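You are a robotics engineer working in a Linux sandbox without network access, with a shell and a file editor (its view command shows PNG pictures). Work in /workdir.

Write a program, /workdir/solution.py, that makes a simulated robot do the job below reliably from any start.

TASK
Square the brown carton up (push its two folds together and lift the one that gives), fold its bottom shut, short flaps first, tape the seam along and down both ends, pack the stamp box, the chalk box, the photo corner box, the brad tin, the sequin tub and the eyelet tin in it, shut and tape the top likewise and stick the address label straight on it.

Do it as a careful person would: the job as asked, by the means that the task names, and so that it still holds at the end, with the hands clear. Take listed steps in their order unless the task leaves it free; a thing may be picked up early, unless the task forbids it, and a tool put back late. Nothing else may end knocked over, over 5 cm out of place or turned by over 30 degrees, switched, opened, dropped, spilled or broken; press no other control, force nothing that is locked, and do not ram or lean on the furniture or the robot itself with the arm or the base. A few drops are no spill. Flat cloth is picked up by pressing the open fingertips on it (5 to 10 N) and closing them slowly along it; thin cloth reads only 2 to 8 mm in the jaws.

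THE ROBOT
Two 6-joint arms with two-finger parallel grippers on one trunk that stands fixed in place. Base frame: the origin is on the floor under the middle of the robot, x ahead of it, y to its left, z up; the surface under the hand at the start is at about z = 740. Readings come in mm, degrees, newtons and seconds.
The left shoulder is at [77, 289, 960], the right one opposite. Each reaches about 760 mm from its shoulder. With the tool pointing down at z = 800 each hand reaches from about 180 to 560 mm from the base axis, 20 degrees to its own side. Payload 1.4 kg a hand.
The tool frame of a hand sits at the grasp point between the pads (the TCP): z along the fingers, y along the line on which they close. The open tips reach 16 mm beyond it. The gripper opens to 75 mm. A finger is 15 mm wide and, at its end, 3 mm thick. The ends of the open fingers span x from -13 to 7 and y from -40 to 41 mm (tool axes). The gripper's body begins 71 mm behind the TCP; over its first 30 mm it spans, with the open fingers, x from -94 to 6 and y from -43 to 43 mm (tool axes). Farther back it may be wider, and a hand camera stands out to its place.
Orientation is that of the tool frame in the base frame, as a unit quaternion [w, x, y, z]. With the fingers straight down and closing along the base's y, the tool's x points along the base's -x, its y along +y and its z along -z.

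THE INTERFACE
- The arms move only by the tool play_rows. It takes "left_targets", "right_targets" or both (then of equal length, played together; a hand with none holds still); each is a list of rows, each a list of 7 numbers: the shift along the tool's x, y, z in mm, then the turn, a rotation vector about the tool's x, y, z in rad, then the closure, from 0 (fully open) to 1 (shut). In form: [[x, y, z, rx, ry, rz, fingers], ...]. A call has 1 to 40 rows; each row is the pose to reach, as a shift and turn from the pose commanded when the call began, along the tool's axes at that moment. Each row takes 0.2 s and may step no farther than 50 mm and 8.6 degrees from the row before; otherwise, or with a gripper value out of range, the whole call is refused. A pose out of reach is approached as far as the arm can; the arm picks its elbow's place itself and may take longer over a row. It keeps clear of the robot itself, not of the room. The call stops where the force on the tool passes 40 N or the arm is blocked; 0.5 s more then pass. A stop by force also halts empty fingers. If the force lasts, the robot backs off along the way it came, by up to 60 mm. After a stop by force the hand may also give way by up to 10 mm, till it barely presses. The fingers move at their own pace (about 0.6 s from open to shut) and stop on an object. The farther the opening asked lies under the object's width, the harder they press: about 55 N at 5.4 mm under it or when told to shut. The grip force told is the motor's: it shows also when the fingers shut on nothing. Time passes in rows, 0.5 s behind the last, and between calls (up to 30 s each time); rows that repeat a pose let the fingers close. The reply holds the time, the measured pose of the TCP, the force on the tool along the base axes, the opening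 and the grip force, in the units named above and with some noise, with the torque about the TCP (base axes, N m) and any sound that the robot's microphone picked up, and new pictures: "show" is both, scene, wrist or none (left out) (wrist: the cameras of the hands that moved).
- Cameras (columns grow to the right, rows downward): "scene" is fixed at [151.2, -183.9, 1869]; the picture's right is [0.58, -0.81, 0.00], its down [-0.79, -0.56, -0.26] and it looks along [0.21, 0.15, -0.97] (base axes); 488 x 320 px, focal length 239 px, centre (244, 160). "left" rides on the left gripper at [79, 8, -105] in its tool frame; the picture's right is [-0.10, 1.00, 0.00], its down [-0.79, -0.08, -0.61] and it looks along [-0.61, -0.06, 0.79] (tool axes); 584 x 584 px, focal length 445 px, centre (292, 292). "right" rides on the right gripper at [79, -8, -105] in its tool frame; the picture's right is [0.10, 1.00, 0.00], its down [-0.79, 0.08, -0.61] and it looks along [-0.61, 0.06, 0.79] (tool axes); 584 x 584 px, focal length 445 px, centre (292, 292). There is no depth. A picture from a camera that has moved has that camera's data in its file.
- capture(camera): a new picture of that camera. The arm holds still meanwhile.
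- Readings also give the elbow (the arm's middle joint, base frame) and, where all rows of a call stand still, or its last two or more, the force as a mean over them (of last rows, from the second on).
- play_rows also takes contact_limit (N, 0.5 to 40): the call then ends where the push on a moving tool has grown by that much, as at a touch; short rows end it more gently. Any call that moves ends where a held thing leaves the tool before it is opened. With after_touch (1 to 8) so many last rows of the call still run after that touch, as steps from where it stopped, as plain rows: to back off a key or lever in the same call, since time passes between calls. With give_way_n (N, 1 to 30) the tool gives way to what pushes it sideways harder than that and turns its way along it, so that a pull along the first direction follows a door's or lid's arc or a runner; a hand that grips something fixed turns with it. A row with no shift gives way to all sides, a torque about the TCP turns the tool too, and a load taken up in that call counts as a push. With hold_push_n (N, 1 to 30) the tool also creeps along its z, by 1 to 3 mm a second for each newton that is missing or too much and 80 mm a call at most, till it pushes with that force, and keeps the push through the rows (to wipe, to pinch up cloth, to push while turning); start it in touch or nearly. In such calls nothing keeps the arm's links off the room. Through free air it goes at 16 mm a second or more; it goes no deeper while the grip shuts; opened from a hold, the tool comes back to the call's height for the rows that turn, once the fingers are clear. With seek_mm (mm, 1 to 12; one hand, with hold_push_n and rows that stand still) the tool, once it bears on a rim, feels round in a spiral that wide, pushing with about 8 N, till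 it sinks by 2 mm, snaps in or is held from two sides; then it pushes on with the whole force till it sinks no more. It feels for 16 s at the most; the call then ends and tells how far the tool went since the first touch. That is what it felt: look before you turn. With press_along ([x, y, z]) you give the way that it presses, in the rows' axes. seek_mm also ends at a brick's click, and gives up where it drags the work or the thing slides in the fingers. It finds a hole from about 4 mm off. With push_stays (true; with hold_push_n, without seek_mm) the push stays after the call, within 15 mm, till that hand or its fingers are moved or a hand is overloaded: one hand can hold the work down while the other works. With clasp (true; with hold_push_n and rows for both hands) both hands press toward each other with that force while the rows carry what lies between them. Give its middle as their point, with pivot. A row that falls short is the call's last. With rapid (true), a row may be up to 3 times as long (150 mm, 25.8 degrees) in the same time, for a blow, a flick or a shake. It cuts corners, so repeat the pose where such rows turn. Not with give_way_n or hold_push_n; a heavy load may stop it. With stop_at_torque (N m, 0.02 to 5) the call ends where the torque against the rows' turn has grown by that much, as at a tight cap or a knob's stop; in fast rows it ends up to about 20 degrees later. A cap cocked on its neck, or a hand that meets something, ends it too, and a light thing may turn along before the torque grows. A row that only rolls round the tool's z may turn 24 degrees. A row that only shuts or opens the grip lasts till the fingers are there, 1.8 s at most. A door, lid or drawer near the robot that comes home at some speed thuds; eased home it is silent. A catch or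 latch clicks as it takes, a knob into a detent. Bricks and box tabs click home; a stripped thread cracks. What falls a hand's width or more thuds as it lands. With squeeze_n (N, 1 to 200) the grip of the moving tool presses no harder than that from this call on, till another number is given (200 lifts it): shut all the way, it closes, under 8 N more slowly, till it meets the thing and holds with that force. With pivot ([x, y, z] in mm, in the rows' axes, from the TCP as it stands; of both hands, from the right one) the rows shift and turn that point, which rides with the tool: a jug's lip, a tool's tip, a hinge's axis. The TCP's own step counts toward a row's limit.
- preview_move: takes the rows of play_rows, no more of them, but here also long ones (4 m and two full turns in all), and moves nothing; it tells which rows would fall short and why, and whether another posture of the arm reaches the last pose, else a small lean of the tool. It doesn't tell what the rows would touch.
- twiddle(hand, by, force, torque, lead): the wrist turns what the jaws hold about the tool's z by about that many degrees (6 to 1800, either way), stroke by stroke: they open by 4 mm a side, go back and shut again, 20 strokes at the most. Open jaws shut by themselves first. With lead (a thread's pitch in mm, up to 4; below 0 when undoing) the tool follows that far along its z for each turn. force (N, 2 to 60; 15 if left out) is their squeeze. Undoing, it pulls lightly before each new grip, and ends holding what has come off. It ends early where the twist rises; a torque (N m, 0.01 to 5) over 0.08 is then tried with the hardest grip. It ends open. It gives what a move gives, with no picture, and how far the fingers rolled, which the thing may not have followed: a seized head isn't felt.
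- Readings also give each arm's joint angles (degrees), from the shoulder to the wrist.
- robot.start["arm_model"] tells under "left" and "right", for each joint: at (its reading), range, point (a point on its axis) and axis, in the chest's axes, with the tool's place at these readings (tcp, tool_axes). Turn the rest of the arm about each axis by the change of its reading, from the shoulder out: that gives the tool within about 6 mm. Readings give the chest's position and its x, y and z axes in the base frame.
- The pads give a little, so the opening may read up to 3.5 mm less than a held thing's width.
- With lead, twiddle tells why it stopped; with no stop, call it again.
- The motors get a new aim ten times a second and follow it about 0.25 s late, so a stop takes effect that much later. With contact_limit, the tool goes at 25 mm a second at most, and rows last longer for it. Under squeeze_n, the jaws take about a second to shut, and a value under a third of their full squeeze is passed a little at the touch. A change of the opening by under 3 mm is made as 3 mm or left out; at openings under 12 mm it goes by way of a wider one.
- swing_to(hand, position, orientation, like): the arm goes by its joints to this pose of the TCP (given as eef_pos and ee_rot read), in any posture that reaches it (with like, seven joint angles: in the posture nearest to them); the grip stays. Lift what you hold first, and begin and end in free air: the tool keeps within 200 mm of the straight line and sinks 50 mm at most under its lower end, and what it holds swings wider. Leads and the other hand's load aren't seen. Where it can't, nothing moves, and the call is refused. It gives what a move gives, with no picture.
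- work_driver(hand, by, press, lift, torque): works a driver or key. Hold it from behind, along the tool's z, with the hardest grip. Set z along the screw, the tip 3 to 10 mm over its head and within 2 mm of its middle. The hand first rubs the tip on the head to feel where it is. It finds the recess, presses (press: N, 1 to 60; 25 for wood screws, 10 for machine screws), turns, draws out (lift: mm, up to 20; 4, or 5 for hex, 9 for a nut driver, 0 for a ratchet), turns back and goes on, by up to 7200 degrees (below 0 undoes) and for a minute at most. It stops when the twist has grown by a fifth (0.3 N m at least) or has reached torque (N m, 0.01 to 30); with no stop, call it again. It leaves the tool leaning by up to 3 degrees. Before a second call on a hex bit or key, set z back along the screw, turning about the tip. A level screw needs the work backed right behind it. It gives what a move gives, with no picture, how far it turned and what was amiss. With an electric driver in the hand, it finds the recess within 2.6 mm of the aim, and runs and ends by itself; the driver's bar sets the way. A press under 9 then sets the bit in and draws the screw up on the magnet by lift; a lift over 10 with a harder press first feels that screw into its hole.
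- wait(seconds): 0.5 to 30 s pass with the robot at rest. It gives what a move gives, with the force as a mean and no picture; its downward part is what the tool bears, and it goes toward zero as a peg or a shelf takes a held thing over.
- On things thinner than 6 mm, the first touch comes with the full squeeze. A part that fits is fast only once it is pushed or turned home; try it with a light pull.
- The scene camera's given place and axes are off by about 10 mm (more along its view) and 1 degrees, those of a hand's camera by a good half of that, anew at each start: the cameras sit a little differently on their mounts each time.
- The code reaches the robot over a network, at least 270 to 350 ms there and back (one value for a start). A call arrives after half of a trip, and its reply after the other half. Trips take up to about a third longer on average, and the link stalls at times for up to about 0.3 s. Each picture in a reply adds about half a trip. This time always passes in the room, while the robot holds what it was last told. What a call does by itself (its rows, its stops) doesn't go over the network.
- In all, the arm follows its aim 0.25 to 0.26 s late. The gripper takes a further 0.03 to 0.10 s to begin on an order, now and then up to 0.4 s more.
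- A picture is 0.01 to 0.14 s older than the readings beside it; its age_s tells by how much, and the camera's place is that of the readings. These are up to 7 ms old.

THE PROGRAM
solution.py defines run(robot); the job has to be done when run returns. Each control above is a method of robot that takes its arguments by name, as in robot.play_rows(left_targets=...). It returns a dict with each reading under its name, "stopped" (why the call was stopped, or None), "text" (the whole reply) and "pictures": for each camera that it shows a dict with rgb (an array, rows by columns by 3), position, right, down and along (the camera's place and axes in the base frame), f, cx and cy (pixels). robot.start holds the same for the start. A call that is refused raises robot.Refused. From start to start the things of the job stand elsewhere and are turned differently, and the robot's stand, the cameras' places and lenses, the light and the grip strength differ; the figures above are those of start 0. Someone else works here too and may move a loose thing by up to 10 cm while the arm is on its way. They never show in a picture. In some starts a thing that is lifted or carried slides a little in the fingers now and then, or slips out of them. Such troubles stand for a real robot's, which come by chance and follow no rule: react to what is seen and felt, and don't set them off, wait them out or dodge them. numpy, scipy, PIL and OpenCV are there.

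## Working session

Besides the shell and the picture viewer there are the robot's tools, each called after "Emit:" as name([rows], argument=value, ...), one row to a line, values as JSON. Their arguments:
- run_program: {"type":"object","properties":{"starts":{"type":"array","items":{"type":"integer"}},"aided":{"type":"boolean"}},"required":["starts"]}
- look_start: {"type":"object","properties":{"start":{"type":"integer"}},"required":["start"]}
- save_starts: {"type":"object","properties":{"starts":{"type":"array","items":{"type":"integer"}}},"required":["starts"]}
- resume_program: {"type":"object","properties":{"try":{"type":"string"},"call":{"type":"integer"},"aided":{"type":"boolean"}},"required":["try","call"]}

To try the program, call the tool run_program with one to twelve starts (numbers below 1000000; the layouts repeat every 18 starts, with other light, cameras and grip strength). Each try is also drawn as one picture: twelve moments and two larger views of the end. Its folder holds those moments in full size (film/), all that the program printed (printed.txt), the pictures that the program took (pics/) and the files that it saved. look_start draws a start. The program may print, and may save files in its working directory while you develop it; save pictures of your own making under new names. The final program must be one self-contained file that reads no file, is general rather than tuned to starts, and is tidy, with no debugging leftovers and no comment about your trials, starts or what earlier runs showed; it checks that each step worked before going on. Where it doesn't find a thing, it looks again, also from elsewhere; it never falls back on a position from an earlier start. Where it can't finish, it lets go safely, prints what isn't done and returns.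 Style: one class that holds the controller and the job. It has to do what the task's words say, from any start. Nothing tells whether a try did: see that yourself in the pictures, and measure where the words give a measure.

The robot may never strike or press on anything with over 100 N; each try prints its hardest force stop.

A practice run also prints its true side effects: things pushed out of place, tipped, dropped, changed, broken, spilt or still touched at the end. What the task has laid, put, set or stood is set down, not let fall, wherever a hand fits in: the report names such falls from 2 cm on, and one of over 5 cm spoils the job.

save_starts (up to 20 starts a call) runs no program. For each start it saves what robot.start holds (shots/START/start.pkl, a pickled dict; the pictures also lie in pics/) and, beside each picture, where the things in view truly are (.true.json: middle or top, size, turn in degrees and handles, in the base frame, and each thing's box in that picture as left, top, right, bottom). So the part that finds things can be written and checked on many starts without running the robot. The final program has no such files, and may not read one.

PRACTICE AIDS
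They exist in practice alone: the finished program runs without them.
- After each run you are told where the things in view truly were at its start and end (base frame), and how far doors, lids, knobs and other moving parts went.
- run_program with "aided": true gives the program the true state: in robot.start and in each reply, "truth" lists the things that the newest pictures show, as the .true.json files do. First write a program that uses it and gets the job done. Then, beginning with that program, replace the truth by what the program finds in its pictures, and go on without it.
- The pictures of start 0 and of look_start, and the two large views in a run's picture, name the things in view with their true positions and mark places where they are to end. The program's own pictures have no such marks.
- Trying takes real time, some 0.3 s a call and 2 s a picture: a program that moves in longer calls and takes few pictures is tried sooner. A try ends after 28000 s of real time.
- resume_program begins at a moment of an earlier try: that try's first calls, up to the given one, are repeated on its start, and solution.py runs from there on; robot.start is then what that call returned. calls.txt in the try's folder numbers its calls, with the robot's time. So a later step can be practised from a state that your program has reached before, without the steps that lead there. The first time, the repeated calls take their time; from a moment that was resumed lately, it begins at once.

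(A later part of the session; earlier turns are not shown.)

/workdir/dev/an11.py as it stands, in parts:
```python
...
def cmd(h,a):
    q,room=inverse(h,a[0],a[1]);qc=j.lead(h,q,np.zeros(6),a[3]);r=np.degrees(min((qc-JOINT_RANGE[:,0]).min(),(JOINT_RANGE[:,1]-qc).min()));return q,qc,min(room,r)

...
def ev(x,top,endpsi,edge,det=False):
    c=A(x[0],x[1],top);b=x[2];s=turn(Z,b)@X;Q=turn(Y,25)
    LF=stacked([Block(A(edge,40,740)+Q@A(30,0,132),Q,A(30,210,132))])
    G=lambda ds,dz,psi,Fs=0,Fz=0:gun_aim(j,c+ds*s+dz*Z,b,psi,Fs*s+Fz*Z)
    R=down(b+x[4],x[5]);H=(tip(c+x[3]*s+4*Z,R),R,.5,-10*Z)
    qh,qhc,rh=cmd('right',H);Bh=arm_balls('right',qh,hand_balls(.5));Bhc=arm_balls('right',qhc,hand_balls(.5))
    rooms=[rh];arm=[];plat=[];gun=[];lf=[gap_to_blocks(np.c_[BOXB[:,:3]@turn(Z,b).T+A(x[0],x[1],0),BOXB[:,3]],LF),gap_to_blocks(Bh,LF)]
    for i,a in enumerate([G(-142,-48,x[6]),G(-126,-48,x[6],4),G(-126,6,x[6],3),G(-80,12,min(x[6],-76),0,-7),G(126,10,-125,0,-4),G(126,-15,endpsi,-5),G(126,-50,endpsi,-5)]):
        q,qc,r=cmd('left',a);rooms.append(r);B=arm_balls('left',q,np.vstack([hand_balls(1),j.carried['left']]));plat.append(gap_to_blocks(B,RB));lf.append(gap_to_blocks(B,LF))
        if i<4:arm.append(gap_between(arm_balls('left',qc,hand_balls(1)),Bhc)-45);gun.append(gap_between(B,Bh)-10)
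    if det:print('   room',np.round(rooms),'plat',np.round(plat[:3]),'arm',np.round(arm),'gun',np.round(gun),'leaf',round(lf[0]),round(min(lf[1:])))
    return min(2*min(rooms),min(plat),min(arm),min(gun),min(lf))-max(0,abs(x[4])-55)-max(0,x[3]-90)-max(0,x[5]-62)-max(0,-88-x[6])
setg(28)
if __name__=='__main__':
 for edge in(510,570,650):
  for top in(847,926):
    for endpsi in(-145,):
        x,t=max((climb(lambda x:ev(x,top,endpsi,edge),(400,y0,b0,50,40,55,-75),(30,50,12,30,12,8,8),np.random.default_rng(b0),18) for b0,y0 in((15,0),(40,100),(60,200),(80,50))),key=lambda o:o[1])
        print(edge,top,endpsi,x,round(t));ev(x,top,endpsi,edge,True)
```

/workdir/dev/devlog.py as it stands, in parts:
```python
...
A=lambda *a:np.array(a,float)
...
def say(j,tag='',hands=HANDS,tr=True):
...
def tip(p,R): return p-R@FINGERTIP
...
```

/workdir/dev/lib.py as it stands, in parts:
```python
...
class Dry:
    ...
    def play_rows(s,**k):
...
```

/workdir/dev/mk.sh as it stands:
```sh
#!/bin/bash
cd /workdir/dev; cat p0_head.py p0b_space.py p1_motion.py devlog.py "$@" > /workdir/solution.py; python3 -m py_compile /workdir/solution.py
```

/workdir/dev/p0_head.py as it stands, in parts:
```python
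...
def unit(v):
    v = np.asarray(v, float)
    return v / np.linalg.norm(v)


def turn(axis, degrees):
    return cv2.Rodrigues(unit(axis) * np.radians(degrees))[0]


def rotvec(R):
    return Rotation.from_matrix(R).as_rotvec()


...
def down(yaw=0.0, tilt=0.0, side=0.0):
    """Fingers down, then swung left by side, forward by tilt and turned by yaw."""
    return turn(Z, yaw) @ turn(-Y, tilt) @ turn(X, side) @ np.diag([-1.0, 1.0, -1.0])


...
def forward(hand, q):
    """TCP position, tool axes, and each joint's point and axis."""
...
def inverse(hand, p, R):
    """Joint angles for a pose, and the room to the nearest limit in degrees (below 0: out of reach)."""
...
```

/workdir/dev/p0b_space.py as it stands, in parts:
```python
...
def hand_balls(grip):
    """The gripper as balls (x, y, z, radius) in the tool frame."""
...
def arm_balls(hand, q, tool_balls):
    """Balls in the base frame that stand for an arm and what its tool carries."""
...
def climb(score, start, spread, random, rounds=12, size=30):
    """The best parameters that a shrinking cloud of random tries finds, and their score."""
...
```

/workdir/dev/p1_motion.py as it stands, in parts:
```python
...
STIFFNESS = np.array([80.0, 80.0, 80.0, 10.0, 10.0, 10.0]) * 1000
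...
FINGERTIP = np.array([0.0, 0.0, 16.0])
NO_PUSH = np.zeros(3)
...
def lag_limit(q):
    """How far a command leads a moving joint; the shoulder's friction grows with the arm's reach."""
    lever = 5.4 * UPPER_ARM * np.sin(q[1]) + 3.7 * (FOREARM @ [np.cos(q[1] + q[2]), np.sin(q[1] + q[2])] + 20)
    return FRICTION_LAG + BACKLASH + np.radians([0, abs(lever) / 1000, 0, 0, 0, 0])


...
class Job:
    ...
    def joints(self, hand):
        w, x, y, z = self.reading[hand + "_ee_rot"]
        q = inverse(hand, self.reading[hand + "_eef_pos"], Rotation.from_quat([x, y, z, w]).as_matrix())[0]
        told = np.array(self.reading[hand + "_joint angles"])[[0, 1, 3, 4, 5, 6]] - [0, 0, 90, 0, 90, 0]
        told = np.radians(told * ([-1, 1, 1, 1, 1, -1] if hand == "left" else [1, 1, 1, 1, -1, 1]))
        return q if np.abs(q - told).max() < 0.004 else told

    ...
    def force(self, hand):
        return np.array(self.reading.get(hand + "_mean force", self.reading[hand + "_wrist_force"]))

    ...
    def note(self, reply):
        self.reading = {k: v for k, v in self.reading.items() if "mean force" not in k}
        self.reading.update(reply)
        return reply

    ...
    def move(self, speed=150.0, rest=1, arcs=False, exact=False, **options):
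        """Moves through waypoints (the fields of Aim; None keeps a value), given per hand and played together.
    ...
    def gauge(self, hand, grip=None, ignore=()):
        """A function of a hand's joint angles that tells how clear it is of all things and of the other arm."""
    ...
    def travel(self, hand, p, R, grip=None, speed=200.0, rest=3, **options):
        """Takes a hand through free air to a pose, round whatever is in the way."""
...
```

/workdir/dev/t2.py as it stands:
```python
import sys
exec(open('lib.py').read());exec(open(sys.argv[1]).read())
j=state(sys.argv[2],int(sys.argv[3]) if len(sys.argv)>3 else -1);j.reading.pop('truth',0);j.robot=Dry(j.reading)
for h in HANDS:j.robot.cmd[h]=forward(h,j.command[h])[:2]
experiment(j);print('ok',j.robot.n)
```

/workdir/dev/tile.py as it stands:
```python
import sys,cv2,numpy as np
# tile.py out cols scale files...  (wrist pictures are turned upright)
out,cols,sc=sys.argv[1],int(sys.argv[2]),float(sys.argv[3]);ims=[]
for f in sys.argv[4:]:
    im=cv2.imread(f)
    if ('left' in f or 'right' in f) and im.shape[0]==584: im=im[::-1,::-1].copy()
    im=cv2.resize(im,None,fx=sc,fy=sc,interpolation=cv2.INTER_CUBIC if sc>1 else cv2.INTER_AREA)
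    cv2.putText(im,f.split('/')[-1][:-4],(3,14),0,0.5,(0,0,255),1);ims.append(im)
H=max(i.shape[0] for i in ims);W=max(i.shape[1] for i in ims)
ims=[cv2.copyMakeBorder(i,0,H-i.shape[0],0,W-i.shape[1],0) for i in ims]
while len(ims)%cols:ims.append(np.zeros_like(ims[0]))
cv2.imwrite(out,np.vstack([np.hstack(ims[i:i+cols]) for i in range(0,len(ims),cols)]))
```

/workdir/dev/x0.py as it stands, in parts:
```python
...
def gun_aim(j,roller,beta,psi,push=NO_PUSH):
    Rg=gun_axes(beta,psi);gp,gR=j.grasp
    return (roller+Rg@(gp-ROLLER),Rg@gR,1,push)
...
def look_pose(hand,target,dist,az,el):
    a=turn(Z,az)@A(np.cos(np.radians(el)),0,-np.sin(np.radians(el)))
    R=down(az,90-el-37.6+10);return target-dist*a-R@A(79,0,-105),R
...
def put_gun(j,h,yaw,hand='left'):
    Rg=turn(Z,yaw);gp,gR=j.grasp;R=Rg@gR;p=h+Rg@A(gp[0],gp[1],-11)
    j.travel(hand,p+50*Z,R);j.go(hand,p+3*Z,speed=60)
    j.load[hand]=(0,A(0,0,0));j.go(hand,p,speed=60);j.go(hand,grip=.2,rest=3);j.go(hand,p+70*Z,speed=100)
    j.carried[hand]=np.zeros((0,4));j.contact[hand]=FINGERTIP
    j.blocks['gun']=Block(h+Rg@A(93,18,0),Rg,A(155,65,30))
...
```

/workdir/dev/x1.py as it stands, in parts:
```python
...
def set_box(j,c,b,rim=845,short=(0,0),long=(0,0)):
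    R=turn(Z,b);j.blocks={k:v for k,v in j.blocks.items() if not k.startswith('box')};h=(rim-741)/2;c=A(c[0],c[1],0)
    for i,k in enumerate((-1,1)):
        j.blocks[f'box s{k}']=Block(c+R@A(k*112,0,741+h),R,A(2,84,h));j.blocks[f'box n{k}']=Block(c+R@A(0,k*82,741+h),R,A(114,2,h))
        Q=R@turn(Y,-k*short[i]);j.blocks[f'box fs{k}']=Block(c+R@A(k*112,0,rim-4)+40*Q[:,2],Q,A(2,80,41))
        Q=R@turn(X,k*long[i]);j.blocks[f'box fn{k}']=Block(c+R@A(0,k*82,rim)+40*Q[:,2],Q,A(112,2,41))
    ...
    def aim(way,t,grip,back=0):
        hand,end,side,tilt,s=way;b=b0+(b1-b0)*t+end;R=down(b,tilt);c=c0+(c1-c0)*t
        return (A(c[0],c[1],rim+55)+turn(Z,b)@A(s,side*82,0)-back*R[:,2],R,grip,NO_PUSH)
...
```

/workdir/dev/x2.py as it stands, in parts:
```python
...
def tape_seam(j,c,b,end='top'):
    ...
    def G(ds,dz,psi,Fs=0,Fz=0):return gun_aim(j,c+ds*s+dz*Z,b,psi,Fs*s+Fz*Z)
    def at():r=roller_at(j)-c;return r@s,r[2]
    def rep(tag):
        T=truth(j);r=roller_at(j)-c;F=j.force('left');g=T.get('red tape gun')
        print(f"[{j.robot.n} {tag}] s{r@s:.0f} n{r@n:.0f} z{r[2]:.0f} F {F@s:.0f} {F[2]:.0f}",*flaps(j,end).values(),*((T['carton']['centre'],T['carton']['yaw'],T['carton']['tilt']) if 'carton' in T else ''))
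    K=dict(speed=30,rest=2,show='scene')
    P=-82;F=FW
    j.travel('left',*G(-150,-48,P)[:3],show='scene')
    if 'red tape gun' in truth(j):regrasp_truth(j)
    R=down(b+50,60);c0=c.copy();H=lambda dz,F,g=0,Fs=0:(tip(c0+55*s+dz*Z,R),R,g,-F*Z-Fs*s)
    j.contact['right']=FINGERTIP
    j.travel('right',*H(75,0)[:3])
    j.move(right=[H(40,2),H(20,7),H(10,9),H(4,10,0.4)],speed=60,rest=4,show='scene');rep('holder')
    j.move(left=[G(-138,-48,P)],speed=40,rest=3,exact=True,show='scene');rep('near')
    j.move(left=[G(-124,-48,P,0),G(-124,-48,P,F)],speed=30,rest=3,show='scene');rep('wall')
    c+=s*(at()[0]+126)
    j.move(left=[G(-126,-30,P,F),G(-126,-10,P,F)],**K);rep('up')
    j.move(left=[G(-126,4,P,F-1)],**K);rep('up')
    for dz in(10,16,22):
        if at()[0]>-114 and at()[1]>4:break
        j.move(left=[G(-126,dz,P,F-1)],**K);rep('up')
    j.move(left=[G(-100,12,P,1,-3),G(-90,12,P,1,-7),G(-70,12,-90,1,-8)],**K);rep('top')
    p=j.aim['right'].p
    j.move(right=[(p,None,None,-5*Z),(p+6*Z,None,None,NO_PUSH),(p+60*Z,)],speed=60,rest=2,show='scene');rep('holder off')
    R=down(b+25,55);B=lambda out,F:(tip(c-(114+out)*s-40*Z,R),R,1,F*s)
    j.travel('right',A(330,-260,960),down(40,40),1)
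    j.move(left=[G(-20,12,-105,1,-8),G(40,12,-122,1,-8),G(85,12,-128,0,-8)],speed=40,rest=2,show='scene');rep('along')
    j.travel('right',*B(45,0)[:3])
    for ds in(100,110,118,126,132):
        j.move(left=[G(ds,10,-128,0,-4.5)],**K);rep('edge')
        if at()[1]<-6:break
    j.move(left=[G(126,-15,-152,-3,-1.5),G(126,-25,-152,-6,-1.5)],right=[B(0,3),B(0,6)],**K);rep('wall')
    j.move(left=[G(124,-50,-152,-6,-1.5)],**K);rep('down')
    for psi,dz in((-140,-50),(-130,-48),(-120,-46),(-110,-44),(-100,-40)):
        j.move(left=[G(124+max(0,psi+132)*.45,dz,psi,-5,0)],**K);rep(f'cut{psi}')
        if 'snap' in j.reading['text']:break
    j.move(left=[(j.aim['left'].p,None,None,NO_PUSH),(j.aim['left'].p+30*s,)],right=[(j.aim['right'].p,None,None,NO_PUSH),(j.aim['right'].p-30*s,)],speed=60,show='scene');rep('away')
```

```bash
cd /workdir/dev; cat > e37.py <<'E'
def experiment(j):
    c,b=A(425,108,847),30;set_box(j,c,b,short=(90,90),long=(90,90))
    j.travel('right',A(300,-250,950),down(0,20),0)
    j.travel('left',j.aim['left'].p+A(-60,80,60),j.aim['left'].R)
    put_gun(j,A(332,459,769),91)
    j.travel('right',*look_pose('right',c-114*turn(Z,b)@X-30*Z,260,60,45),0,show='wrist')
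    j.travel('left',*look_pose('left',c+114*turn(Z,b)@X-30*Z,300,-25,60),0,show='wrist')
    L=A(530,-358,815)
    j.travel('right',*look_pose('right',L,220,-5,50),0,show='wrist')
    j.travel('right',*look_pose('right',L,200,-35,25),0,show='both')
E
python3 t2.py e37.py 091 && ./mk.sh x0.py x1.py x2.py e37.py
```

```text
Traceback (most recent call last):
  File "/workdir/dev/t2.py", line 5, in <module>
    experiment(j);print('ok',j.robot.n)
    ~~~~~~~~~~^^^
  File "<string>", line 7, in experiment
  File "<string>", line 440, in travel
Trouble: the left hand cannot reach [463. 193. 975.]
```

```bash
cd /workdir/dev; cat >> x2.py <<'E'
CAM={h:(A(79,k*8,-105),unit(A(-.61,-k*.06,.79))) for h,k in(('left',1),('right',-1))}
def look(j,hand,target,dist,az,el,show='wrist'):
    "view of target, as near as can be to the wished direction"
    g=j.gauge(hand,0)
    def pose(x):
        a=turn(Z,x[0])@A(np.cos(np.radians(x[1])),0,-np.sin(np.radians(x[1])));R=turn(a,x[3])@down(x[0],90-x[1]+25)
        return target-x[2]*a-R@CAM[hand][0],R
    def score(x):
        q,room=inverse(hand,*pose(x));return min(g(q),3*room,30)-.3*np.hypot(x[0]-az,x[1]-el)-.05*abs(x[2]-dist)-.05*abs(x[3])
    x,t=climb(score,(az,el,dist,0),(20,15,30,30),j.random,15);print(x,round(t));j.travel(hand,*pose(x),0,show=show)
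E
cat > e37.py <<'E'
def experiment(j):
    c,b=A(425,108,847),30;set_box(j,c,b,short=(90,90),long=(90,90))
    j.travel('right',A(300,-250,950),down(0,20),0)
    j.travel('left',j.aim['left'].p+A(-60,80,60),j.aim['left'].R)
    put_gun(j,A(332,459,769),91)
    look(j,'right',c-114*turn(Z,b)@X-30*Z,260,60,45)
    look(j,'left',c+114*turn(Z,b)@X-30*Z,260,-80,55)
    L=A(530,-358,815)
    look(j,'right',L,220,-5,60)
    look(j,'right',L,200,-35,25)
E
python3 t2.py e37.py 091 && ./mk.sh x0.py x1.py x2.py e37.py
```

```text
[ 60.  45. 260.   0.] 30
[-80.  55. 260.   0.] 30
[ -5.  60. 220.   0.] 30
[-35.  25. 200.   0.] 30
ok 12
```

Emit:
resume_program(try="091_start10", call=323, aided=true)

```text
start 10: the program ran to its end; ended at 1144 s after 12 calls; force stops 0; side effects: none; picture: runs/092_start10/film.png
truly, at the start (base frame, mm): brown carton middle [425.0, 120.0, 743.0], turned -90.0 degrees; stamp box middle [292.0, -210.0, 756.0], turned -115.0 degrees; brown carton inside top [380.0, 120.0, 825.0], turned -90.0 degrees; chalk box middle [455.0, -221.0, 752.0], turned 52.0 degrees; photo corner box middle [447.0, -447.0, 757.0], turned -46.0 degrees; brad tin middle [598.0, -246.0, 752.0], turned -57.0 degrees; sequin tub middle [318.0, -399.0, 759.0], turned -71.0 degrees; eyelet tin middle [584.0, 459.0, 755.0], turned -74.0 degrees; address label middle [545.0, -358.0, 815.0], turned -90.0 degrees; brown carton left bottom flap middle [338.0, 150.0, 750.0], turned to 0.0 degrees (shut 90.0, open 0.0); brown carton front bottom flap middle [334.0, 120.0, 743.0], turned to 0.0 degrees (shut 90.0, open 0.0); brown carton left wall middle [425.0, 150.0, 750.0], turned to 2.0 degrees (shut 90.0, open 0.0); brown carton back bottom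 flap middle [334.0, -40.0, 753.0], turned to 0.0 degrees (shut 90.0, open 0.0); brown carton back wall middle [425.0, -40.0, 753.0], turned to 178.0 degrees (shut 90.0, open 0.0); brown carton left top flap middle [512.0, 150.0, 750.0], turned to 0.0 degrees (shut 90.0, open 0.0); brown carton front top flap middle [516.0, 120.0, 743.0], turned to 0.0 degrees (shut 90.0, open 0.0)
truly, at the end (base frame, mm): brown carton middle [385.0, 180.0, 794.0], turned 30.0 degrees; address label middle [545.0, -358.0, 815.0], turned -90.0 degrees; brown carton front top flap middle [405.0, 144.0, 845.0], turned to 90.0 degrees (shut 90.0, open 0.0); label feeder middle [571.0, -358.0, 777.0], turned -90.0 degrees; brown carton back top flap middle [445.0, 73.0, 844.0], turned to 90.1 degrees (shut 90.0, open 0.0); brown carton left wall middle [328.0, 53.0, 794.0], turned to 89.9 degrees (shut 90.0, open 0.0); carton leaflet middle [744.0, 40.0, 873.0], turned -90.0 degrees
truly, parts that move: brown carton left bottom flap turns from 90 (shut) to 0 (open) degrees: 0 at the start, 0 to 0 on the way, 0 at the end; brown carton front bottom flap turns from 90 (shut) to 0 (open) degrees: 0 at the start, 0 to 0 on the way, 0 at the end; brown carton left wall turns from 90 (shut) to 0 (open) degrees: 2 at the start, 2 to 89.9 on the way, 89.9 at the end; brown carton back bottom flap turns from 90 (shut) to 0 (open) degrees: 0 at the start, 0 to 90 on the way, 90 at the end; brown carton back wall turns from 90 (shut) to 0 (open) degrees: 178 at the start, 90.1 to 178 on the way, 90.1 at the end; brown carton left top flap turns from 90 (shut) to 0 (open) degrees: 0 at the start, 0 to 90 on the way, 89.8 at the end; brown carton front top flap turns from 90 (shut) to 0 (open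) degrees: 0 at the start, 0 to 90.3 on the way, 90 at the end; brown carton back top flap turns from 90 (shut) to 0 (open) degrees: 53.1 at the start, 53.1 to 90.3 on the way, 90.1 at the end
state 0.0 /workdir/runs/091_start10/states.pkl
  TEXT 2 heard: snap
[ 60.  45. 260.   0.] 30
[-80.  55. 260.   0.] 30
[ -5.  60. 220.   0.] 30
[-35.  25. 200.   0.] 30
```

```bash
cd /workdir/dev; python3 tile.py ../v/a.png 2 1.1 ../runs/092*/pics/*_right.png ../runs/092*/pics/*_left.png
```

```text
(no output)
```

View /workdir/v/a.png

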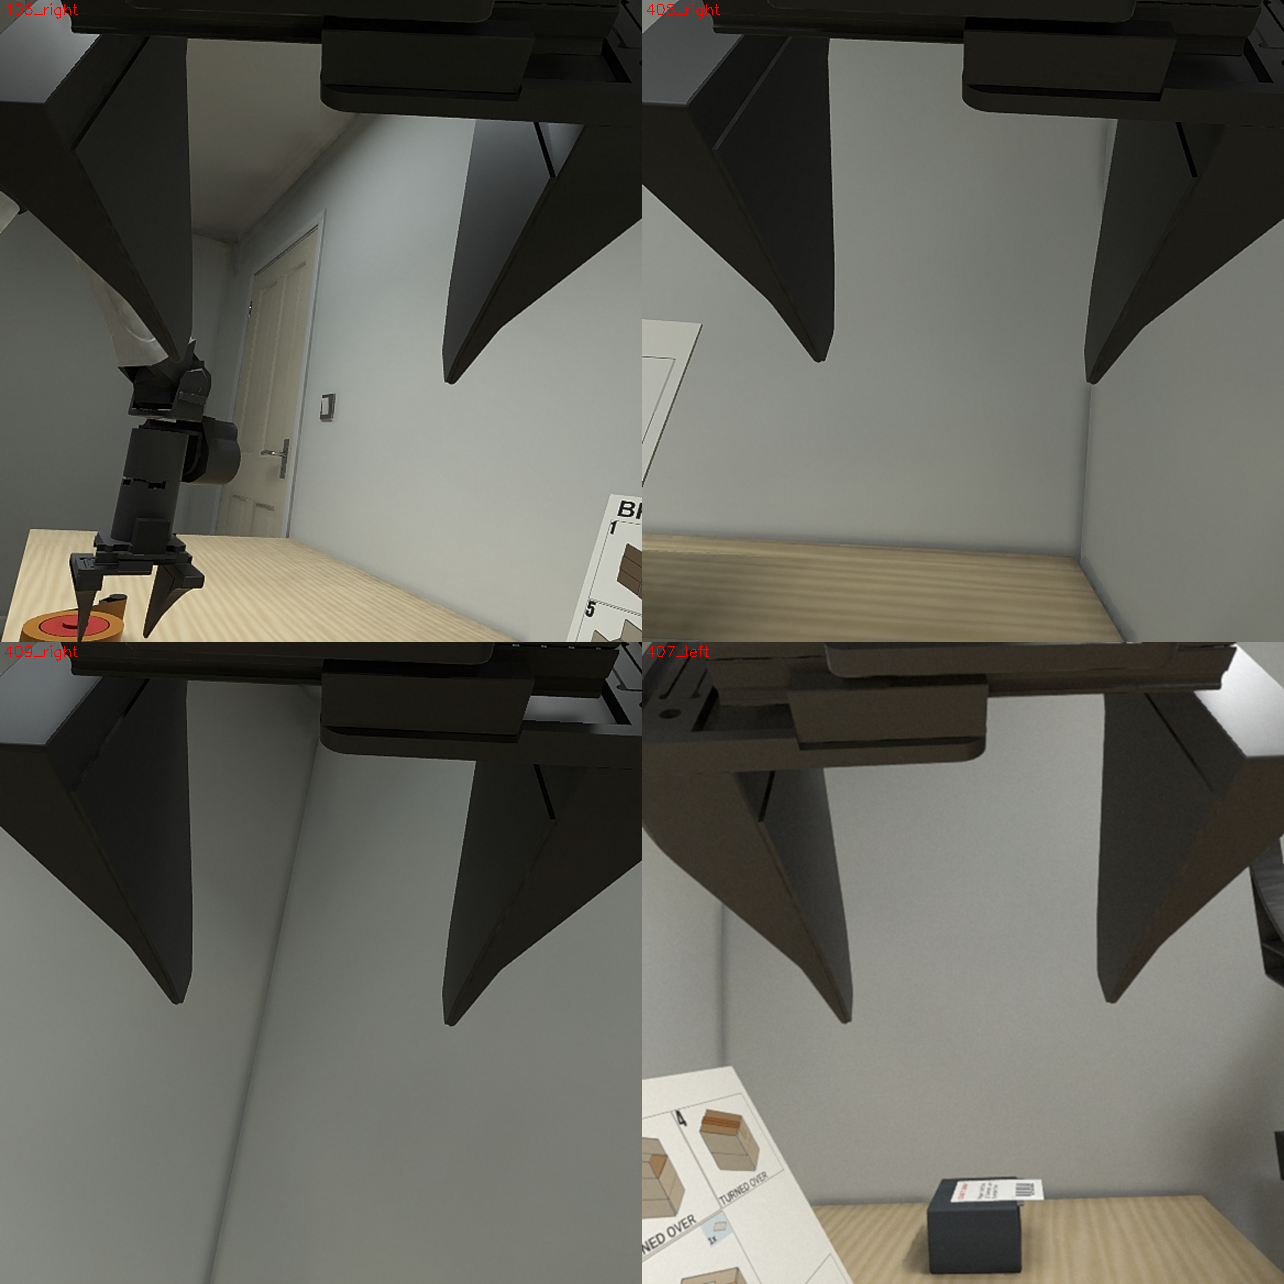

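```bash
cd /workdir/dev; sed -i 's/down(x\[0\],90-x\[1\]+25)/down(x[0],90-x[1]-25)/' x2.py; cat > e37.py <<'E'
def experiment(j):
    c,b=A(425,108,847),30
    look(j,'right',c-114*turn(Z,b)@X-30*Z,260,60,45)
    look(j,'left',c+114*turn(Z,b)@X-30*Z,260,-80,55)
    L=A(530,-358,815)
    look(j,'right',L,220,-5,60)
    look(j,'right',L,200,-35,25)
E
python3 t2.py e37.py 092 8 && ./mk.sh x0.py x1.py x2.py e37.py
```

```text
[ 60.  45. 260.   0.] 30
[-80.   55.  260.8   3.4] 30
[ -5.   59.9 220.   -0.2] 30
[-35.  25. 200.   0.] 30
ok 4
```

Emit:
resume_program(try="092_start10", call=331, aided=true)

```text
start 10: the program ran to its end; ended at 1142 s after 4 calls; force stops 0; side effects: none; picture: runs/093_start10/film.png
truly, at the start (base frame, mm): brown carton middle [425.0, 120.0, 743.0], turned -90.0 degrees; stamp box middle [292.0, -210.0, 756.0], turned -115.0 degrees; brown carton inside top [380.0, 120.0, 825.0], turned -90.0 degrees; chalk box middle [455.0, -221.0, 752.0], turned 52.0 degrees; photo corner box middle [447.0, -447.0, 757.0], turned -46.0 degrees; brad tin middle [598.0, -246.0, 752.0], turned -57.0 degrees; sequin tub middle [318.0, -399.0, 759.0], turned -71.0 degrees; eyelet tin middle [584.0, 459.0, 755.0], turned -74.0 degrees; address label middle [545.0, -358.0, 815.0], turned -90.0 degrees; brown carton left bottom flap middle [338.0, 150.0, 750.0], turned to 0.0 degrees (shut 90.0, open 0.0); brown carton front bottom flap middle [334.0, 120.0, 743.0], turned to 0.0 degrees (shut 90.0, open 0.0); brown carton left wall middle [425.0, 150.0, 750.0], turned to 2.0 degrees (shut 90.0, open 0.0); brown carton back bottom flap middle [334.0, -40.0, 753.0], turned to 0.0 degrees (shut 90.0, open 0.0); brown carton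 back wall middle [425.0, -40.0, 753.0], turned to 178.0 degrees (shut 90.0, open 0.0); brown carton left top flap middle [512.0, 150.0, 750.0], turned to 0.0 degrees (shut 90.0, open 0.0); brown carton front top flap middle [516.0, 120.0, 743.0], turned to 0.0 degrees (shut 90.0, open 0.0)
truly, at the end (base frame, mm): brown carton middle [385.0, 180.0, 794.0], turned 30.0 degrees; brad tin middle [463.0, 174.0, 761.0], turned 51.0 degrees; address label middle [545.0, -358.0, 815.0], turned -90.0 degrees; brown carton right top flap middle [487.0, 144.0, 841.0], turned to 89.8 degrees (shut 90.0, open 0.0); label feeder middle [571.0, -358.0, 777.0], turned -90.0 degrees; brown carton front top flap middle [405.0, 144.0, 845.0], turned to 90.0 degrees (shut 90.0, open 0.0); brown carton right wall middle [522.0, 163.0, 794.0], turned to 89.9 degrees (shut 90.0, open 0.0); brown carton back top flap middle [445.0, 73.0, 844.0], turned to 90.1 degrees (shut 90.0, open 0.0); brown carton back wall middle [465.0, 37.0, 794.0], turned to 90.1 degrees (shut 90.0, open 0.0); brown carton left wall middle [328.0, 53.0, 794.0], turned to 89.9 degrees (shut 90.0, open 0.0); carton leaflet middle [744.0, 40.0, 873.0], turned -90.0 degrees; red tape gun middle [316.0, 546.0, 769.0], turned 91.0 degrees
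truly, parts that move: brown carton left bottom flap turns from 90 (shut) to 0 (open) degrees: 0 at the start, 0 to 89.7 on the way, 89.7 at the end; brown carton front bottom flap turns from 90 (shut) to 0 (open) degrees: 0 at the start, 0 to 90 on the way, 90 at the end; brown carton left wall turns from 90 (shut) to 0 (open) degrees: 2 at the start, 2 to 89.9 on the way, 89.9 at the end; brown carton back bottom flap turns from 90 (shut) to 0 (open) degrees: 0 at the start, 0 to 90 on the way, 90 at the end; brown carton back wall turns from 90 (shut) to 0 (open) degrees: 178 at the start, 90.1 to 178 on the way, 90.1 at the end; brown carton left top flap turns from 90 (shut) to 0 (open) degrees: 0 at the start, 0 to 89.8 on the way, 89.8 at the end; brown carton front top flap turns from 90 (shut) to 0 (open) degrees: 0 at the start, 0 to 90 on the way, 90 at the end; brown carton back top flap turns from 90 (shut) to 0 (open) degrees: 90.1 at the start, 90.1 to 90.1 on the way, 90.1 at the end
state 0.0 /workdir/runs/092_start10/states.pkl
[ 60.  45. 260.   0.] 30
[-80.   55.  260.8   3.4] 30
[ -5.   59.9 220.   -0.2] 30
[-35.  25. 200.   0.] 30
```

```bash
cd /workdir/dev; python3 - <<'E'
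import cv2,glob,numpy as np
F=sorted(glob.glob('/workdir/runs/093*/pics/*t.png'))[-4:]
L=[cv2.resize(cv2.imread(f)[::-1,::-1][224:584,60:540],None,fx=1.4,fy=1.4,interpolation=cv2.INTER_CUBIC) for f in F]
cv2.imwrite('/workdir/v/a.png',np.vstack([np.hstack(L[:2]),np.hstack(L[2:])]))
E
```

```text
(no output)
```

View /workdir/v/a.png

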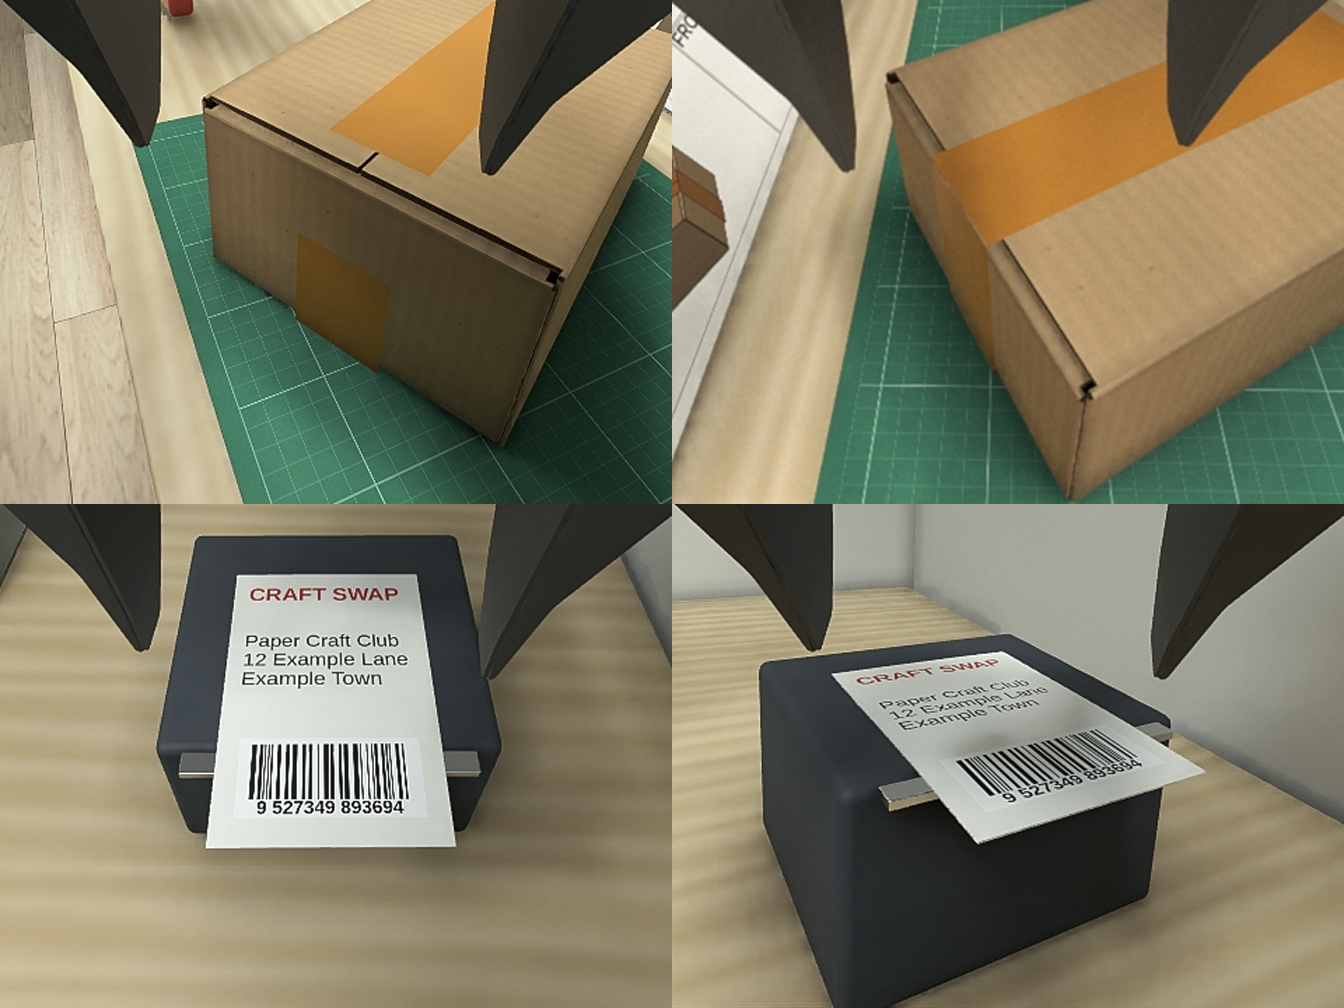

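```bash
cd /workdir/runs; for r in 055 056 057 058 059 060 061 062 063 064 065 068 069; do echo "== $r $(grep -A14 'def experiment' $r*/solution.py | grep -o 'G(-1[23][0-9][^)]*)' | tr '\n' ' ')"; grep -E "wall|up\]|rip|snap" $r*/printed.txt | cut -c1-110 | head -6; done
```

```text
== 055 
== 056 
[12 wall] s-121 n0 z-61 e 5 -1 F -5 -3 RFz 22 gap 51 {'f': 71.6, 'b': 64.8} ([361.0, 148.0, 872.0], -148.0, 90
[13 up] s-120 n-0 z-34 e 6 1 F -2 -11 RFz 22 gap 50 {'f': 71.6, 'b': 64.8} ([361.0, 148.0, 872.0], -148.0, 90)
[14 up] s-120 n-1 z-6 e 6 -0 F -3 -11 RFz 22 gap 48 {'f': 71.6, 'b': 64.8} ([361.0, 148.0, 872.0], -148.0, 90)
== 057 G(-130,-60,-86) G(-126,-60,-86,5) G(-126,-35,-86,5) G(-126,-16,-86,5) G(-126,-16,-86,0) 
[4 wall] s-120 n-1 z-59 e 6 1 F -6 -3 RFz 16 gap 29 90.0 90.1 90.3 90.3 [370.0, 134.0, 873.0] -146.0 90 []
[5 up] s-119 n1 z-37 e 7 -2 F -4 -11 RFz 14 gap 23 90.0 90.1 90.3 90.3 [370.0, 134.0, 873.0] -146.0 90 []
[6 up] s-119 n1 z-17 e 7 -1 F -4 -11 RFz 14 gap 23 90.0 90.1 90.3 90.3 [370.0, 134.0, 873.0] -146.0 90 []
== 058 
== 059 
== 060 
== 061 G(-130,-60,-58) G(-122,-60,-58,F) G(-122,-25,-58,F) G(-124,-25,-58,0) 
== 062 G(-130,-60,-66) G(-122,-60,-66,F) G(-122,-25,-66,F) G(-124,-25,-66,0) 
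[2 wall] s-129 n-4 z-58 e -7 2 F -9 -4 RFz 18 gap 35 90.1 90.3 90.3 [369.0, 133.0, 873.0] -146.0 90 []
  TEXT 3 heard: rip
[3 up] s-128 n-3 z-26 e -6 -1 F -7 -11 RFz 18 gap 38 90.1 90.3 90.3 [369.0, 133.0, 873.0] -146.0 90 []
  TEXT 5 heard: snap
[6 wall] s-119 n5 z-64 e -0 0 F -13 -5 RFz 14 gap 33 89.7 88.9 88.3 [375.0, 138.0, 873.0] -146.0 90 []
  TEXT 7 heard: rip
== 063 G(-130,-60,-66) G(-126,-60,-66,4) G(-126,-15,-68,3) G(-126,0,-70,1) G(-124,15,-72) 
[3 wall] s-125 n0 z-56 e 1 4 F -8 -4 RFz 14 gap 28 90.1 90.3 90.2 [370.0, 130.0, 873.0] -148.0 90 []
[4 up] s-124 n-0 z-13 e -1 0 F -5 -11 RFz 14 gap 39 90.1 90.3 90.2 [370.0, 131.0, 873.0] -148.0 90 []
== 064 
== 065 
== 068 G(-130,-60,-66) G(-126,-60,-66,6.5) G(-126,-35,-67,6) G(-126,-15,-68,4) G(-126,0,-70,1) G(-124,15,-72) 
[5 wall] s-119 n8 z-62 e 1 1 F -8 -4 RFz 14 gap 26 89.6 89.6 85.8 86.2 [390.0, 186.0, 873.0] -151.0 90 []
[6 up] s-121 n-6 z26 e 3 11 F -3 -10 RFz 2 gap 67 89.4 89.5 78.3 81.0 [402.0, 187.0, 873.0] -148.0 90 []
== 069 G(-130,-60,-66) G(-126,-60,-66,6.5) G(-126,-35,-67,6) G(-126,-15,-68,4) G(-126,0,-70,1) G(-124,15,-72) 
[6 wall] s-111 n1 z-49 e 15 11 F -6 -2 RFz 11 gap 28 90.1 90.3 90.2 [395.0, 187.0, 873.0] -150.0 90 []
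  TEXT 7 heard: rip
[7 up] s-125 n-2 z15 e -1 0 F -2 -10 RFz 11 gap 72 90.1 90.3 90.2 [395.0, 187.0, 873.0] -150.0 90 []
  TEXT 9 heard: snap
```

```bash
cd /workdir/runs; grep -l "hold_push_n" */solution.py | tr '\n' ' '; for r in 056 057 062; do echo "== $r"; grep -A14 'def experiment' $r*/solution.py | grep -E "H=|H\(" | cut -c1-200; done; grep -h "blocked" 0[4-9]*/printed.txt | wc -l
```

```text
006_start10/solution.py 007_start10/solution.py 008_start10/solution.py 009_start10/solution.py == 056
    R=down(b+50,55);H=lambda dz,F:(tip(c+40*s+dz*Z,R),R,0.2,-F*Z)
    j.travel('right',*H(70,0)[:3])
    j.move(right=[H(40,2),H(20,7),H(4,12)],speed=60,rest=2,show='both');rep('holder')
== 057
    R=down(b+35,45);H=lambda dz,F,g=0:(tip(c+50*s+dz*Z,R),R,g,-F*Z)
    j.travel('right',*H(70,0)[:3])
    j.move(right=[H(40,2),H(20,7),H(10,9),H(4,11,0.3)],speed=60,rest=4,show='scene');rep('holder')
== 062
9
```

```bash
cd /workdir/dev; python3 - <<'E'
s=open('x2.py').read()
s=s.replace("""    j.move(right=[H(40,2),H(20,7),H(10,9),H(4,10,0.4)],speed=60,rest=4,show='scene');rep('holder')
""","""    j.move(right=[H(40,2),H(20,7),H(10,8),H(4,8,0.4)],speed=60,rest=4,show='scene');rep('holder');print(j.force('right'))
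    Rc=forward('right',j.command['right'])[1]
    j.note(j.robot.play_rows(right_targets=[[0,0,0,0,0,0,.4]]*20,hold_push_n=HP,press_along=list(-Rc[2]),push_stays=True,show='scene'));say(j,'pushed',('right',))
""")
s=s.replace("j.move(right=[(p,None,None,-5*Z),(p+6*Z,None,None,NO_PUSH),(p+60*Z,)],speed=60,rest=2,show='scene');rep('holder off')","j.move(right=[(p,None,None,-5*Z),(p+6*Z,None,None,NO_PUSH),(p+110*Z,)],speed=60,rest=3,show='scene');rep('holder off');say(j,'',('right',),False);j.command['right']=j.command['right']+inverse('right',*j.pose('right'))[0]-inverse('right',*j.aim['right'][:2])[0];j.aim['right']=j.aim['right']._replace(p=j.pose('right')[0],R=j.pose('right')[1])")
a=s.index("    j.move(left=[G(126,-15,-152,-3");b=s.index("    j.move(left=[(j.aim['left'].p,None,None,NO_PUSH)")
s=s[:a]+'''    j.move(left=[G(126,-12,-150,-3,-1.5),G(124,-18,-150,-6.5,-1.5)],right=[B(0,3),B(0,6.5)],**K);rep('wall')
    j.move(left=[G(124,-46,-150,-6.5,-1)],**K);rep('down')
    j.move(left=[G(124,-46,-150,-2,0)],right=[B(0,2)],**K);rep('light')
    for psi in range(-145,-100,5):
        j.move(left=[G(124,-46,psi,-2,0)],**K);rep(f'cut{psi}')
        if 'snap' in j.reading['text']:break
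'''+s[b:]
s=s.replace("G(126,-12,-150","G(126,-12,-150").replace("if at()[1]<-6:break","if at()[1]<2:break")
open('x2.py','w').write(s)
E
cat > e36.py <<'E'
FW=7;HP=18
def experiment(j):
    c,b=A(419,105,847),30
    tape_seam(j,c,b)
    set_box(j,c,b,short=(90,90),long=(90,90))
    j.travel('right',A(300,-250,950),down(0,20),0)
    j.travel('left',j.aim['left'].p+A(-60,80,60),j.aim['left'].R)
    put_gun(j,A(332,459,769),91)
    look(j,'right',c-114*turn(Z,b)@X-30*Z,260,60,45)
    look(j,'left',c+114*turn(Z,b)@X-30*Z,260,-100,50)
E
./mk.sh x0.py x1.py x2.py e36.py
```

```text
(no output)
```

Emit:
resume_program(try="088_start10", call=300, aided=true)

```text
start 10: the program ran to its end; ended at 1151 s after 41 calls; force stops 0; side effects: none; picture: runs/094_start10/film.png
truly, at the start (base frame, mm): brown carton middle [425.0, 120.0, 743.0], turned -90.0 degrees; stamp box middle [292.0, -210.0, 756.0], turned -115.0 degrees; brown carton inside top [380.0, 120.0, 825.0], turned -90.0 degrees; chalk box middle [455.0, -221.0, 752.0], turned 52.0 degrees; photo corner box middle [447.0, -447.0, 757.0], turned -46.0 degrees; brad tin middle [598.0, -246.0, 752.0], turned -57.0 degrees; sequin tub middle [318.0, -399.0, 759.0], turned -71.0 degrees; eyelet tin middle [584.0, 459.0, 755.0], turned -74.0 degrees; address label middle [545.0, -358.0, 815.0], turned -90.0 degrees; brown carton left bottom flap middle [338.0, 150.0, 750.0], turned to 0.0 degrees (shut 90.0, open 0.0); brown carton front bottom flap middle [334.0, 120.0, 743.0], turned to 0.0 degrees (shut 90.0, open 0.0); brown carton left wall middle [425.0, 150.0, 750.0], turned to 2.0 degrees (shut 90.0, open 0.0); brown carton back bottom flap middle [334.0, -40.0, 753.0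], turned to 0.0 degrees (shut 90.0, open 0.0); brown carton back wall middle [425.0, -40.0, 753.0], turned to 178.0 degrees (shut 90.0, open 0.0); brown carton left top flap middle [512.0, 150.0, 750.0], turned to 0.0 degrees (shut 90.0, open 0.0); brown carton front top flap middle [516.0, 120.0, 743.0], turned to 0.0 degrees (shut 90.0, open 0.0)
truly, at the end (base frame, mm): brown carton middle [650.0, 498.0, 792.0], turned 22.0 degrees; address label middle [545.0, -358.0, 815.0], turned -90.0 degrees; brown carton left wall middle [576.0, 381.0, 792.0], turned to 89.9 degrees (shut 90.0, open 0.0); brown carton left top flap middle [614.0, 396.0, 841.0], turned to 87.3 degrees (shut 90.0, open 0.0); brown carton back top flap middle [698.0, 377.0, 868.0], turned to 52.8 degrees (shut 90.0, open 0.0); brown carton front top flap middle [661.0, 470.0, 870.0], turned to 48.3 degrees (shut 90.0, open 0.0); brown carton back bottom flap middle [695.0, 384.0, 742.0], turned to 90.0 degrees (shut 90.0, open 0.0); carton leaflet middle [765.0, 39.0, 873.0], turned -95.0 degrees; red tape gun middle [303.0, 557.0, 769.0], turned 89.0 degrees
truly, parts that move: brown carton left bottom flap turns from 90 (shut) to 0 (open) degrees: 0 at the start, 0 to 0 on the way, 0 at the end; brown carton front bottom flap turns from 90 (shut) to 0 (open) degrees: 0 at the start, 0 to 90 on the way, 90 at the end; brown carton left wall turns from 90 (shut) to 0 (open) degrees: 2 at the start, 2 to 89.9 on the way, 89.9 at the end; brown carton back bottom flap turns from 90 (shut) to 0 (open) degrees: 0 at the start, 0 to 90 on the way, 90 at the end; brown carton back wall turns from 90 (shut) to 0 (open) degrees: 178 at the start, 90.1 to 178 on the way, 90.1 at the end; brown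 carton left top flap turns from 90 (shut) to 0 (open) degrees: 0 at the start, 0 to 90 on the way, 87.3 at the end; brown carton front top flap turns from 90 (shut) to 0 (open) degrees: 0 at the start, 0 to 90.3 on the way, 48.3 at the end; brown carton back top flap turns from 90 (shut) to 0 (open) degrees: 53.1 at the start, 52.8 to 90 on the way, 52.8 at the end
0.1 10.6]
  TEXT 5 stopped in row 20 (right hand): the arm was blocked (hand on something outside); the commanded pose is now the measured one
[5 pushed] t=1046 | r p[489. 148. 869.] e[24.6 29.   9.8] er12.2 F[-4. -3. 14.] w46
      bB:90 bT:82 bW:90 fT:86 lT:89 lW:90 rT:89 rW:90 carton[378.0, 176.0, 794.0] y30.0 t90
[6 near] s-139 n12 z-64 F -3 -9 89.3 89.3 83.1 78.8 [378.0, 176.0, 794.0] 30.0 90
  TEXT 7 heard: rip
[7 wall] s-114 n14 z-62 F -8 -4 89.0 89.0 78.5 74.5 [383.0, 179.0, 794.0] 30.0 90
  TEXT 8 heard: snap, rip
[8 up] s-118 n13 z-33 F -7 -12 88.9 76.1 72.5 [389.0, 184.0, 794.0] 29.0 90
[9 up] s-118 n11 z-20 F -7 -12 88.9 75.8 72.2 [389.0, 184.0, 794.0] 29.0 90
  TEXT 10 heard: rip
[10 up] s-118 n11 z-14 F -6 -12 88.8 75.5 71.9 [389.0, 184.0, 794.0] 29.0 90
[11 up] s-118 n11 z-9 F -6 -12 88.8 75.3 71.7 [389.0, 184.0, 794.0] 28.0 90
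[12 up] s-109 n6 z8 F -5 -11 88.8 74.4 71.2 [390.0, 185.0, 794.0] 28.0 90
[13 top] s-109 n-3 z2 F -10 4 88.8 73.9 70.7 [390.0, 185.0, 794.0] 28.0 90
[14 holder off] s-109 n-3 z1 F -9 5 88.8 53.2 53.2 [390.0, 185.0, 794.0] 28.0 90
[14 ] t=1070 | r p[ 460.  119. 1059.] e[-4.4  0.2 89.7] er24.5 F[ 7.  6. -0.] w46
  TEXT 16 heard: snap
[17 along] s85 n20 z-42 F -14 -3 88.3 88.3 53.1 67.0 [517.0, 314.0, 794.0] 52.0 90
[19 edge] s105 n17 z-34 F -15 -4 87.8 87.9 53.1 59.8 [531.0, 325.0, 794.0] 52.0 90
[20 wall] s88 n25 z-29 F 4 -1 88.9 88.9 52.8 76.2 [522.0, 327.0, 793.0] 63.0 90
[21 down] s73 n34 z-35 F -3 3 89.5 89.5 51.2 86.2 [526.0, 331.0, 794.0] 59.0 90
[22 light] s76 n30 z-37 F 13 2 89.7 89.7 55.0 90.0 [527.0, 332.0, 794.0] 59.0 90
[23 cut-145] s98 n19 z-48 F 17 -4 89.4 89.4 53.3 85.2 [521.0, 326.0, 794.0] 65.0 90
[24 cut-140] s103 n17 z-54 F 16 -4 89.4 89.5 53.3 85.7 [520.0, 326.0, 793.0] 65.0 90
[25 cut-135] s108 n17 z-59 F 15 -4 89.4 89.4 53.3 85.5 [520.0, 326.0, 794.0] 65.0 90
[26 cut-130] s109 n17 z-61 F 14 -4 89.3 89.4 53.3 84.0 [522.0, 327.0, 794.0] 64.0 90
[27 cut-125] s103 n18 z-63 F 13 -4 89.1 89.1 53.3 79.9 [522.0, 328.0, 794.0] 63.0 90
[28 cut-120] s97 n16 z-66 F 11 -5 88.5 88.5 53.3 69.2 [522.0, 328.0, 794.0] 63.0 90
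[29 cut-115] s105 n19 z-74 F 12 -6 87.4 87.4 53.2 53.1 [522.0, 328.0, 794.0] 63.0 90
[30 cut-110] s105 n18 z-73 F 11 -6 87.4 87.4 53.2 53.1 [522.0, 328.0, 794.0] 63.0 90
[31 cut-105] s103 n20 z-76 F 10 -6 87.4 87.4 53.2 53.1 [522.0, 328.0, 794.0] 63.0 90
[32 away] s155 n17 z-69 F -12 -4 87.4 87.4 53.2 53.1 [538.0, 353.0, 793.0] 63.0 90
[ 60.  45. 260.   0.] 30
[-100.    50.   261.     8.2] 30
```

```bash
cd /workdir/dev; python3 - <<'E'
s=open('an11.py').read()
s=s.replace("    rooms=[rh];","    p_,R_,pts,ax=forward('right',qh);Jv=np.cross(ax,p_-pts);give=np.sum(np.cross(p_+R_@FINGERTIP-pts,-Z)*ax,axis=1)/STIFFNESS;lag=np.sign(give)*lag_limit(qh)*(np.abs(give)>1e-3)\n    Fm=max([F for F in np.arange(4,20,.1) if np.linalg.norm((lag+F*give)@Jv)<64+3.4*F] or [3])\n    H=(tip(c+x[3]*s+4*Z,R),R,.5,-min(Fm,14)*Z);qh,qhc,rh=cmd('right',H);Bhc=arm_balls('right',qhc,hand_balls(.5))\n    rooms=[rh];")
s=s.replace("'leaf',round","'F',round(Fm,1),'leaf',round").replace("min(gun),min(lf))","min(gun),min(lf),3*(Fm-6))").replace("for edge in(510,570,650)","for edge in(510,600,700)").replace("for b0,y0 in((15,0),(40,100),(60,200),(80,50))","for b0,y0 in((5,-50),(25,0),(45,150))")
open('an11.py','w').write(s)
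E
time python3 an11.py; python3 - <<'E'
__name__='x';exec(open('/workdir/dev/an11.py').read())
ev(A(421,111,28,78,45,55,-66),926,-150,650,True);ev(A(434,103,42,78,45,55,-66),847,-150,650,True);ev(A(419,105,30,55,50,60,-82),847,-150,650,True)
E
```

```text
510 847 -145 [364.1 121.1  44.7  25.   55.   61.7 -84.5] 6
   room [39. 14. 13. 22. 19. 27. 19. 19.] plat [ 6.  9. 37.] arm [14. 10.  6. 13.] gun [49. 45. 42. 19.] F 8.0 leaf 6 33
510 926 -145 [351.3  51.4  24.6  57.4  52.6  35.6 -77.5] 20
   room [35. 24. 24. 35. 34. 23. 16. 16.] plat [20. 21. 38.] arm [51. 40. 21. 32.] gun [88. 81. 64. 47.] F 13.0 leaf 20 20
600 847 -145 [394.7  59.6  34.8  17.2  55.1  61.9 -84.7] 10
   room [41. 19. 19. 27. 25. 29. 21. 21.] plat [12. 25. 44.] arm [15. 10. 11. 16.] gun [53. 50. 47. 14.] F 9.5 leaf 63 19
600 926 -145 [381.   31.4  18.8  57.1  55.   33.9 -77.4] 23
   room [29. 24. 24. 36. 36. 22. 12. 15.] plat [24. 25. 65.] arm [49. 37. 24. 37.] gun [91. 84. 68. 51.] F 13.8 leaf 83 45
700 847 -145 [419.   -0.9  24.7  16.8  55.1  61.6 -84.8] 13
   room [43. 23. 22. 32. 33. 29. 13. 14.] plat [16. 31. 50.] arm [19. 13. 16. 19.] gun [58. 54. 52. 14.] F 10.3 leaf 141 61
700 926 -145 [381.   31.4  18.8  57.1  55.   33.9 -77.4] 23
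   room [29. 24. 24. 36. 36. 22. 12. 15.] plat [24. 25. 65.] arm [49. 37. 24. 37.] gun [91. 84. 68. 51.] F 13.8 leaf 183 116
   room [24. 18. 17. 29. 33. 19.  5.  8.] plat [26. 36. 66.] arm [53. 42. 32. 25.] gun [90. 87. 75. 48.] F 4.6 leaf 88 54
   room [18. 13. 15. 27. 25. 30. 21. 21.] plat [22. 34. 55.] arm [ 15.  29. -10.  -1.] gun [27. 32. 11. 12.] F 4.7 leaf 74 70
   room [50. 10. 10. 19. 20. 21. 14. 14.] plat [22. 36. 53.] arm [32. 19. 22. 24.] gun [69. 65. 60. 41.] F 5.0 leaf 89 22
real	0m48.452s
user	0m48.456s
sys	0m0.117s
```

```bash
cd /workdir/dev; cat > e38.py <<'E'
def experiment(j):
    gp=A(25,0,-10);j.grasp=(gp,down(180));j.extra=[]
    j.travel('left',*gun_aim(j,A(330,200,850),30,-80)[:2],1)
    rng=np.random.default_rng(1)
    for c,b,tilt in((A(420,60,830),25,60),(A(430,40,880),20,35),(A(450,100,800),35,50)):
        R=down(b+55,tilt);j.travel('right',c,R,.4)
        for k in range(10):
            p0,R0=forward('left',j.command['left'])[:2];rows=[];Q=[]
            psi=rng.uniform(-95,-65);bb=b+rng.uniform(-10,10);e=A(rng.uniform(300,400),rng.uniform(-150,-60),c[2]+rng.uniform(-40,60))
            for t in np.linspace(0,1,40):
                p,Rl=gun_aim(j,e+(1-t)*turn(Z,bb)@A(0,240,0),bb,psi)[:2]
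                rows.append(np.r_[R0.T@(p-p0),rotvec(R0.T@Rl),1].tolist());Q.append(inverse('left',p,Rl))
            r=j.robot.r.preview_move(left_targets=rows);j.extra.append((j.command['right'],j.joints('right'),Q,r['text']))
    print(r['text'][:600])
E
./mk.sh x0.py x1.py x2.py e38.py
```

```text
(no output)
```

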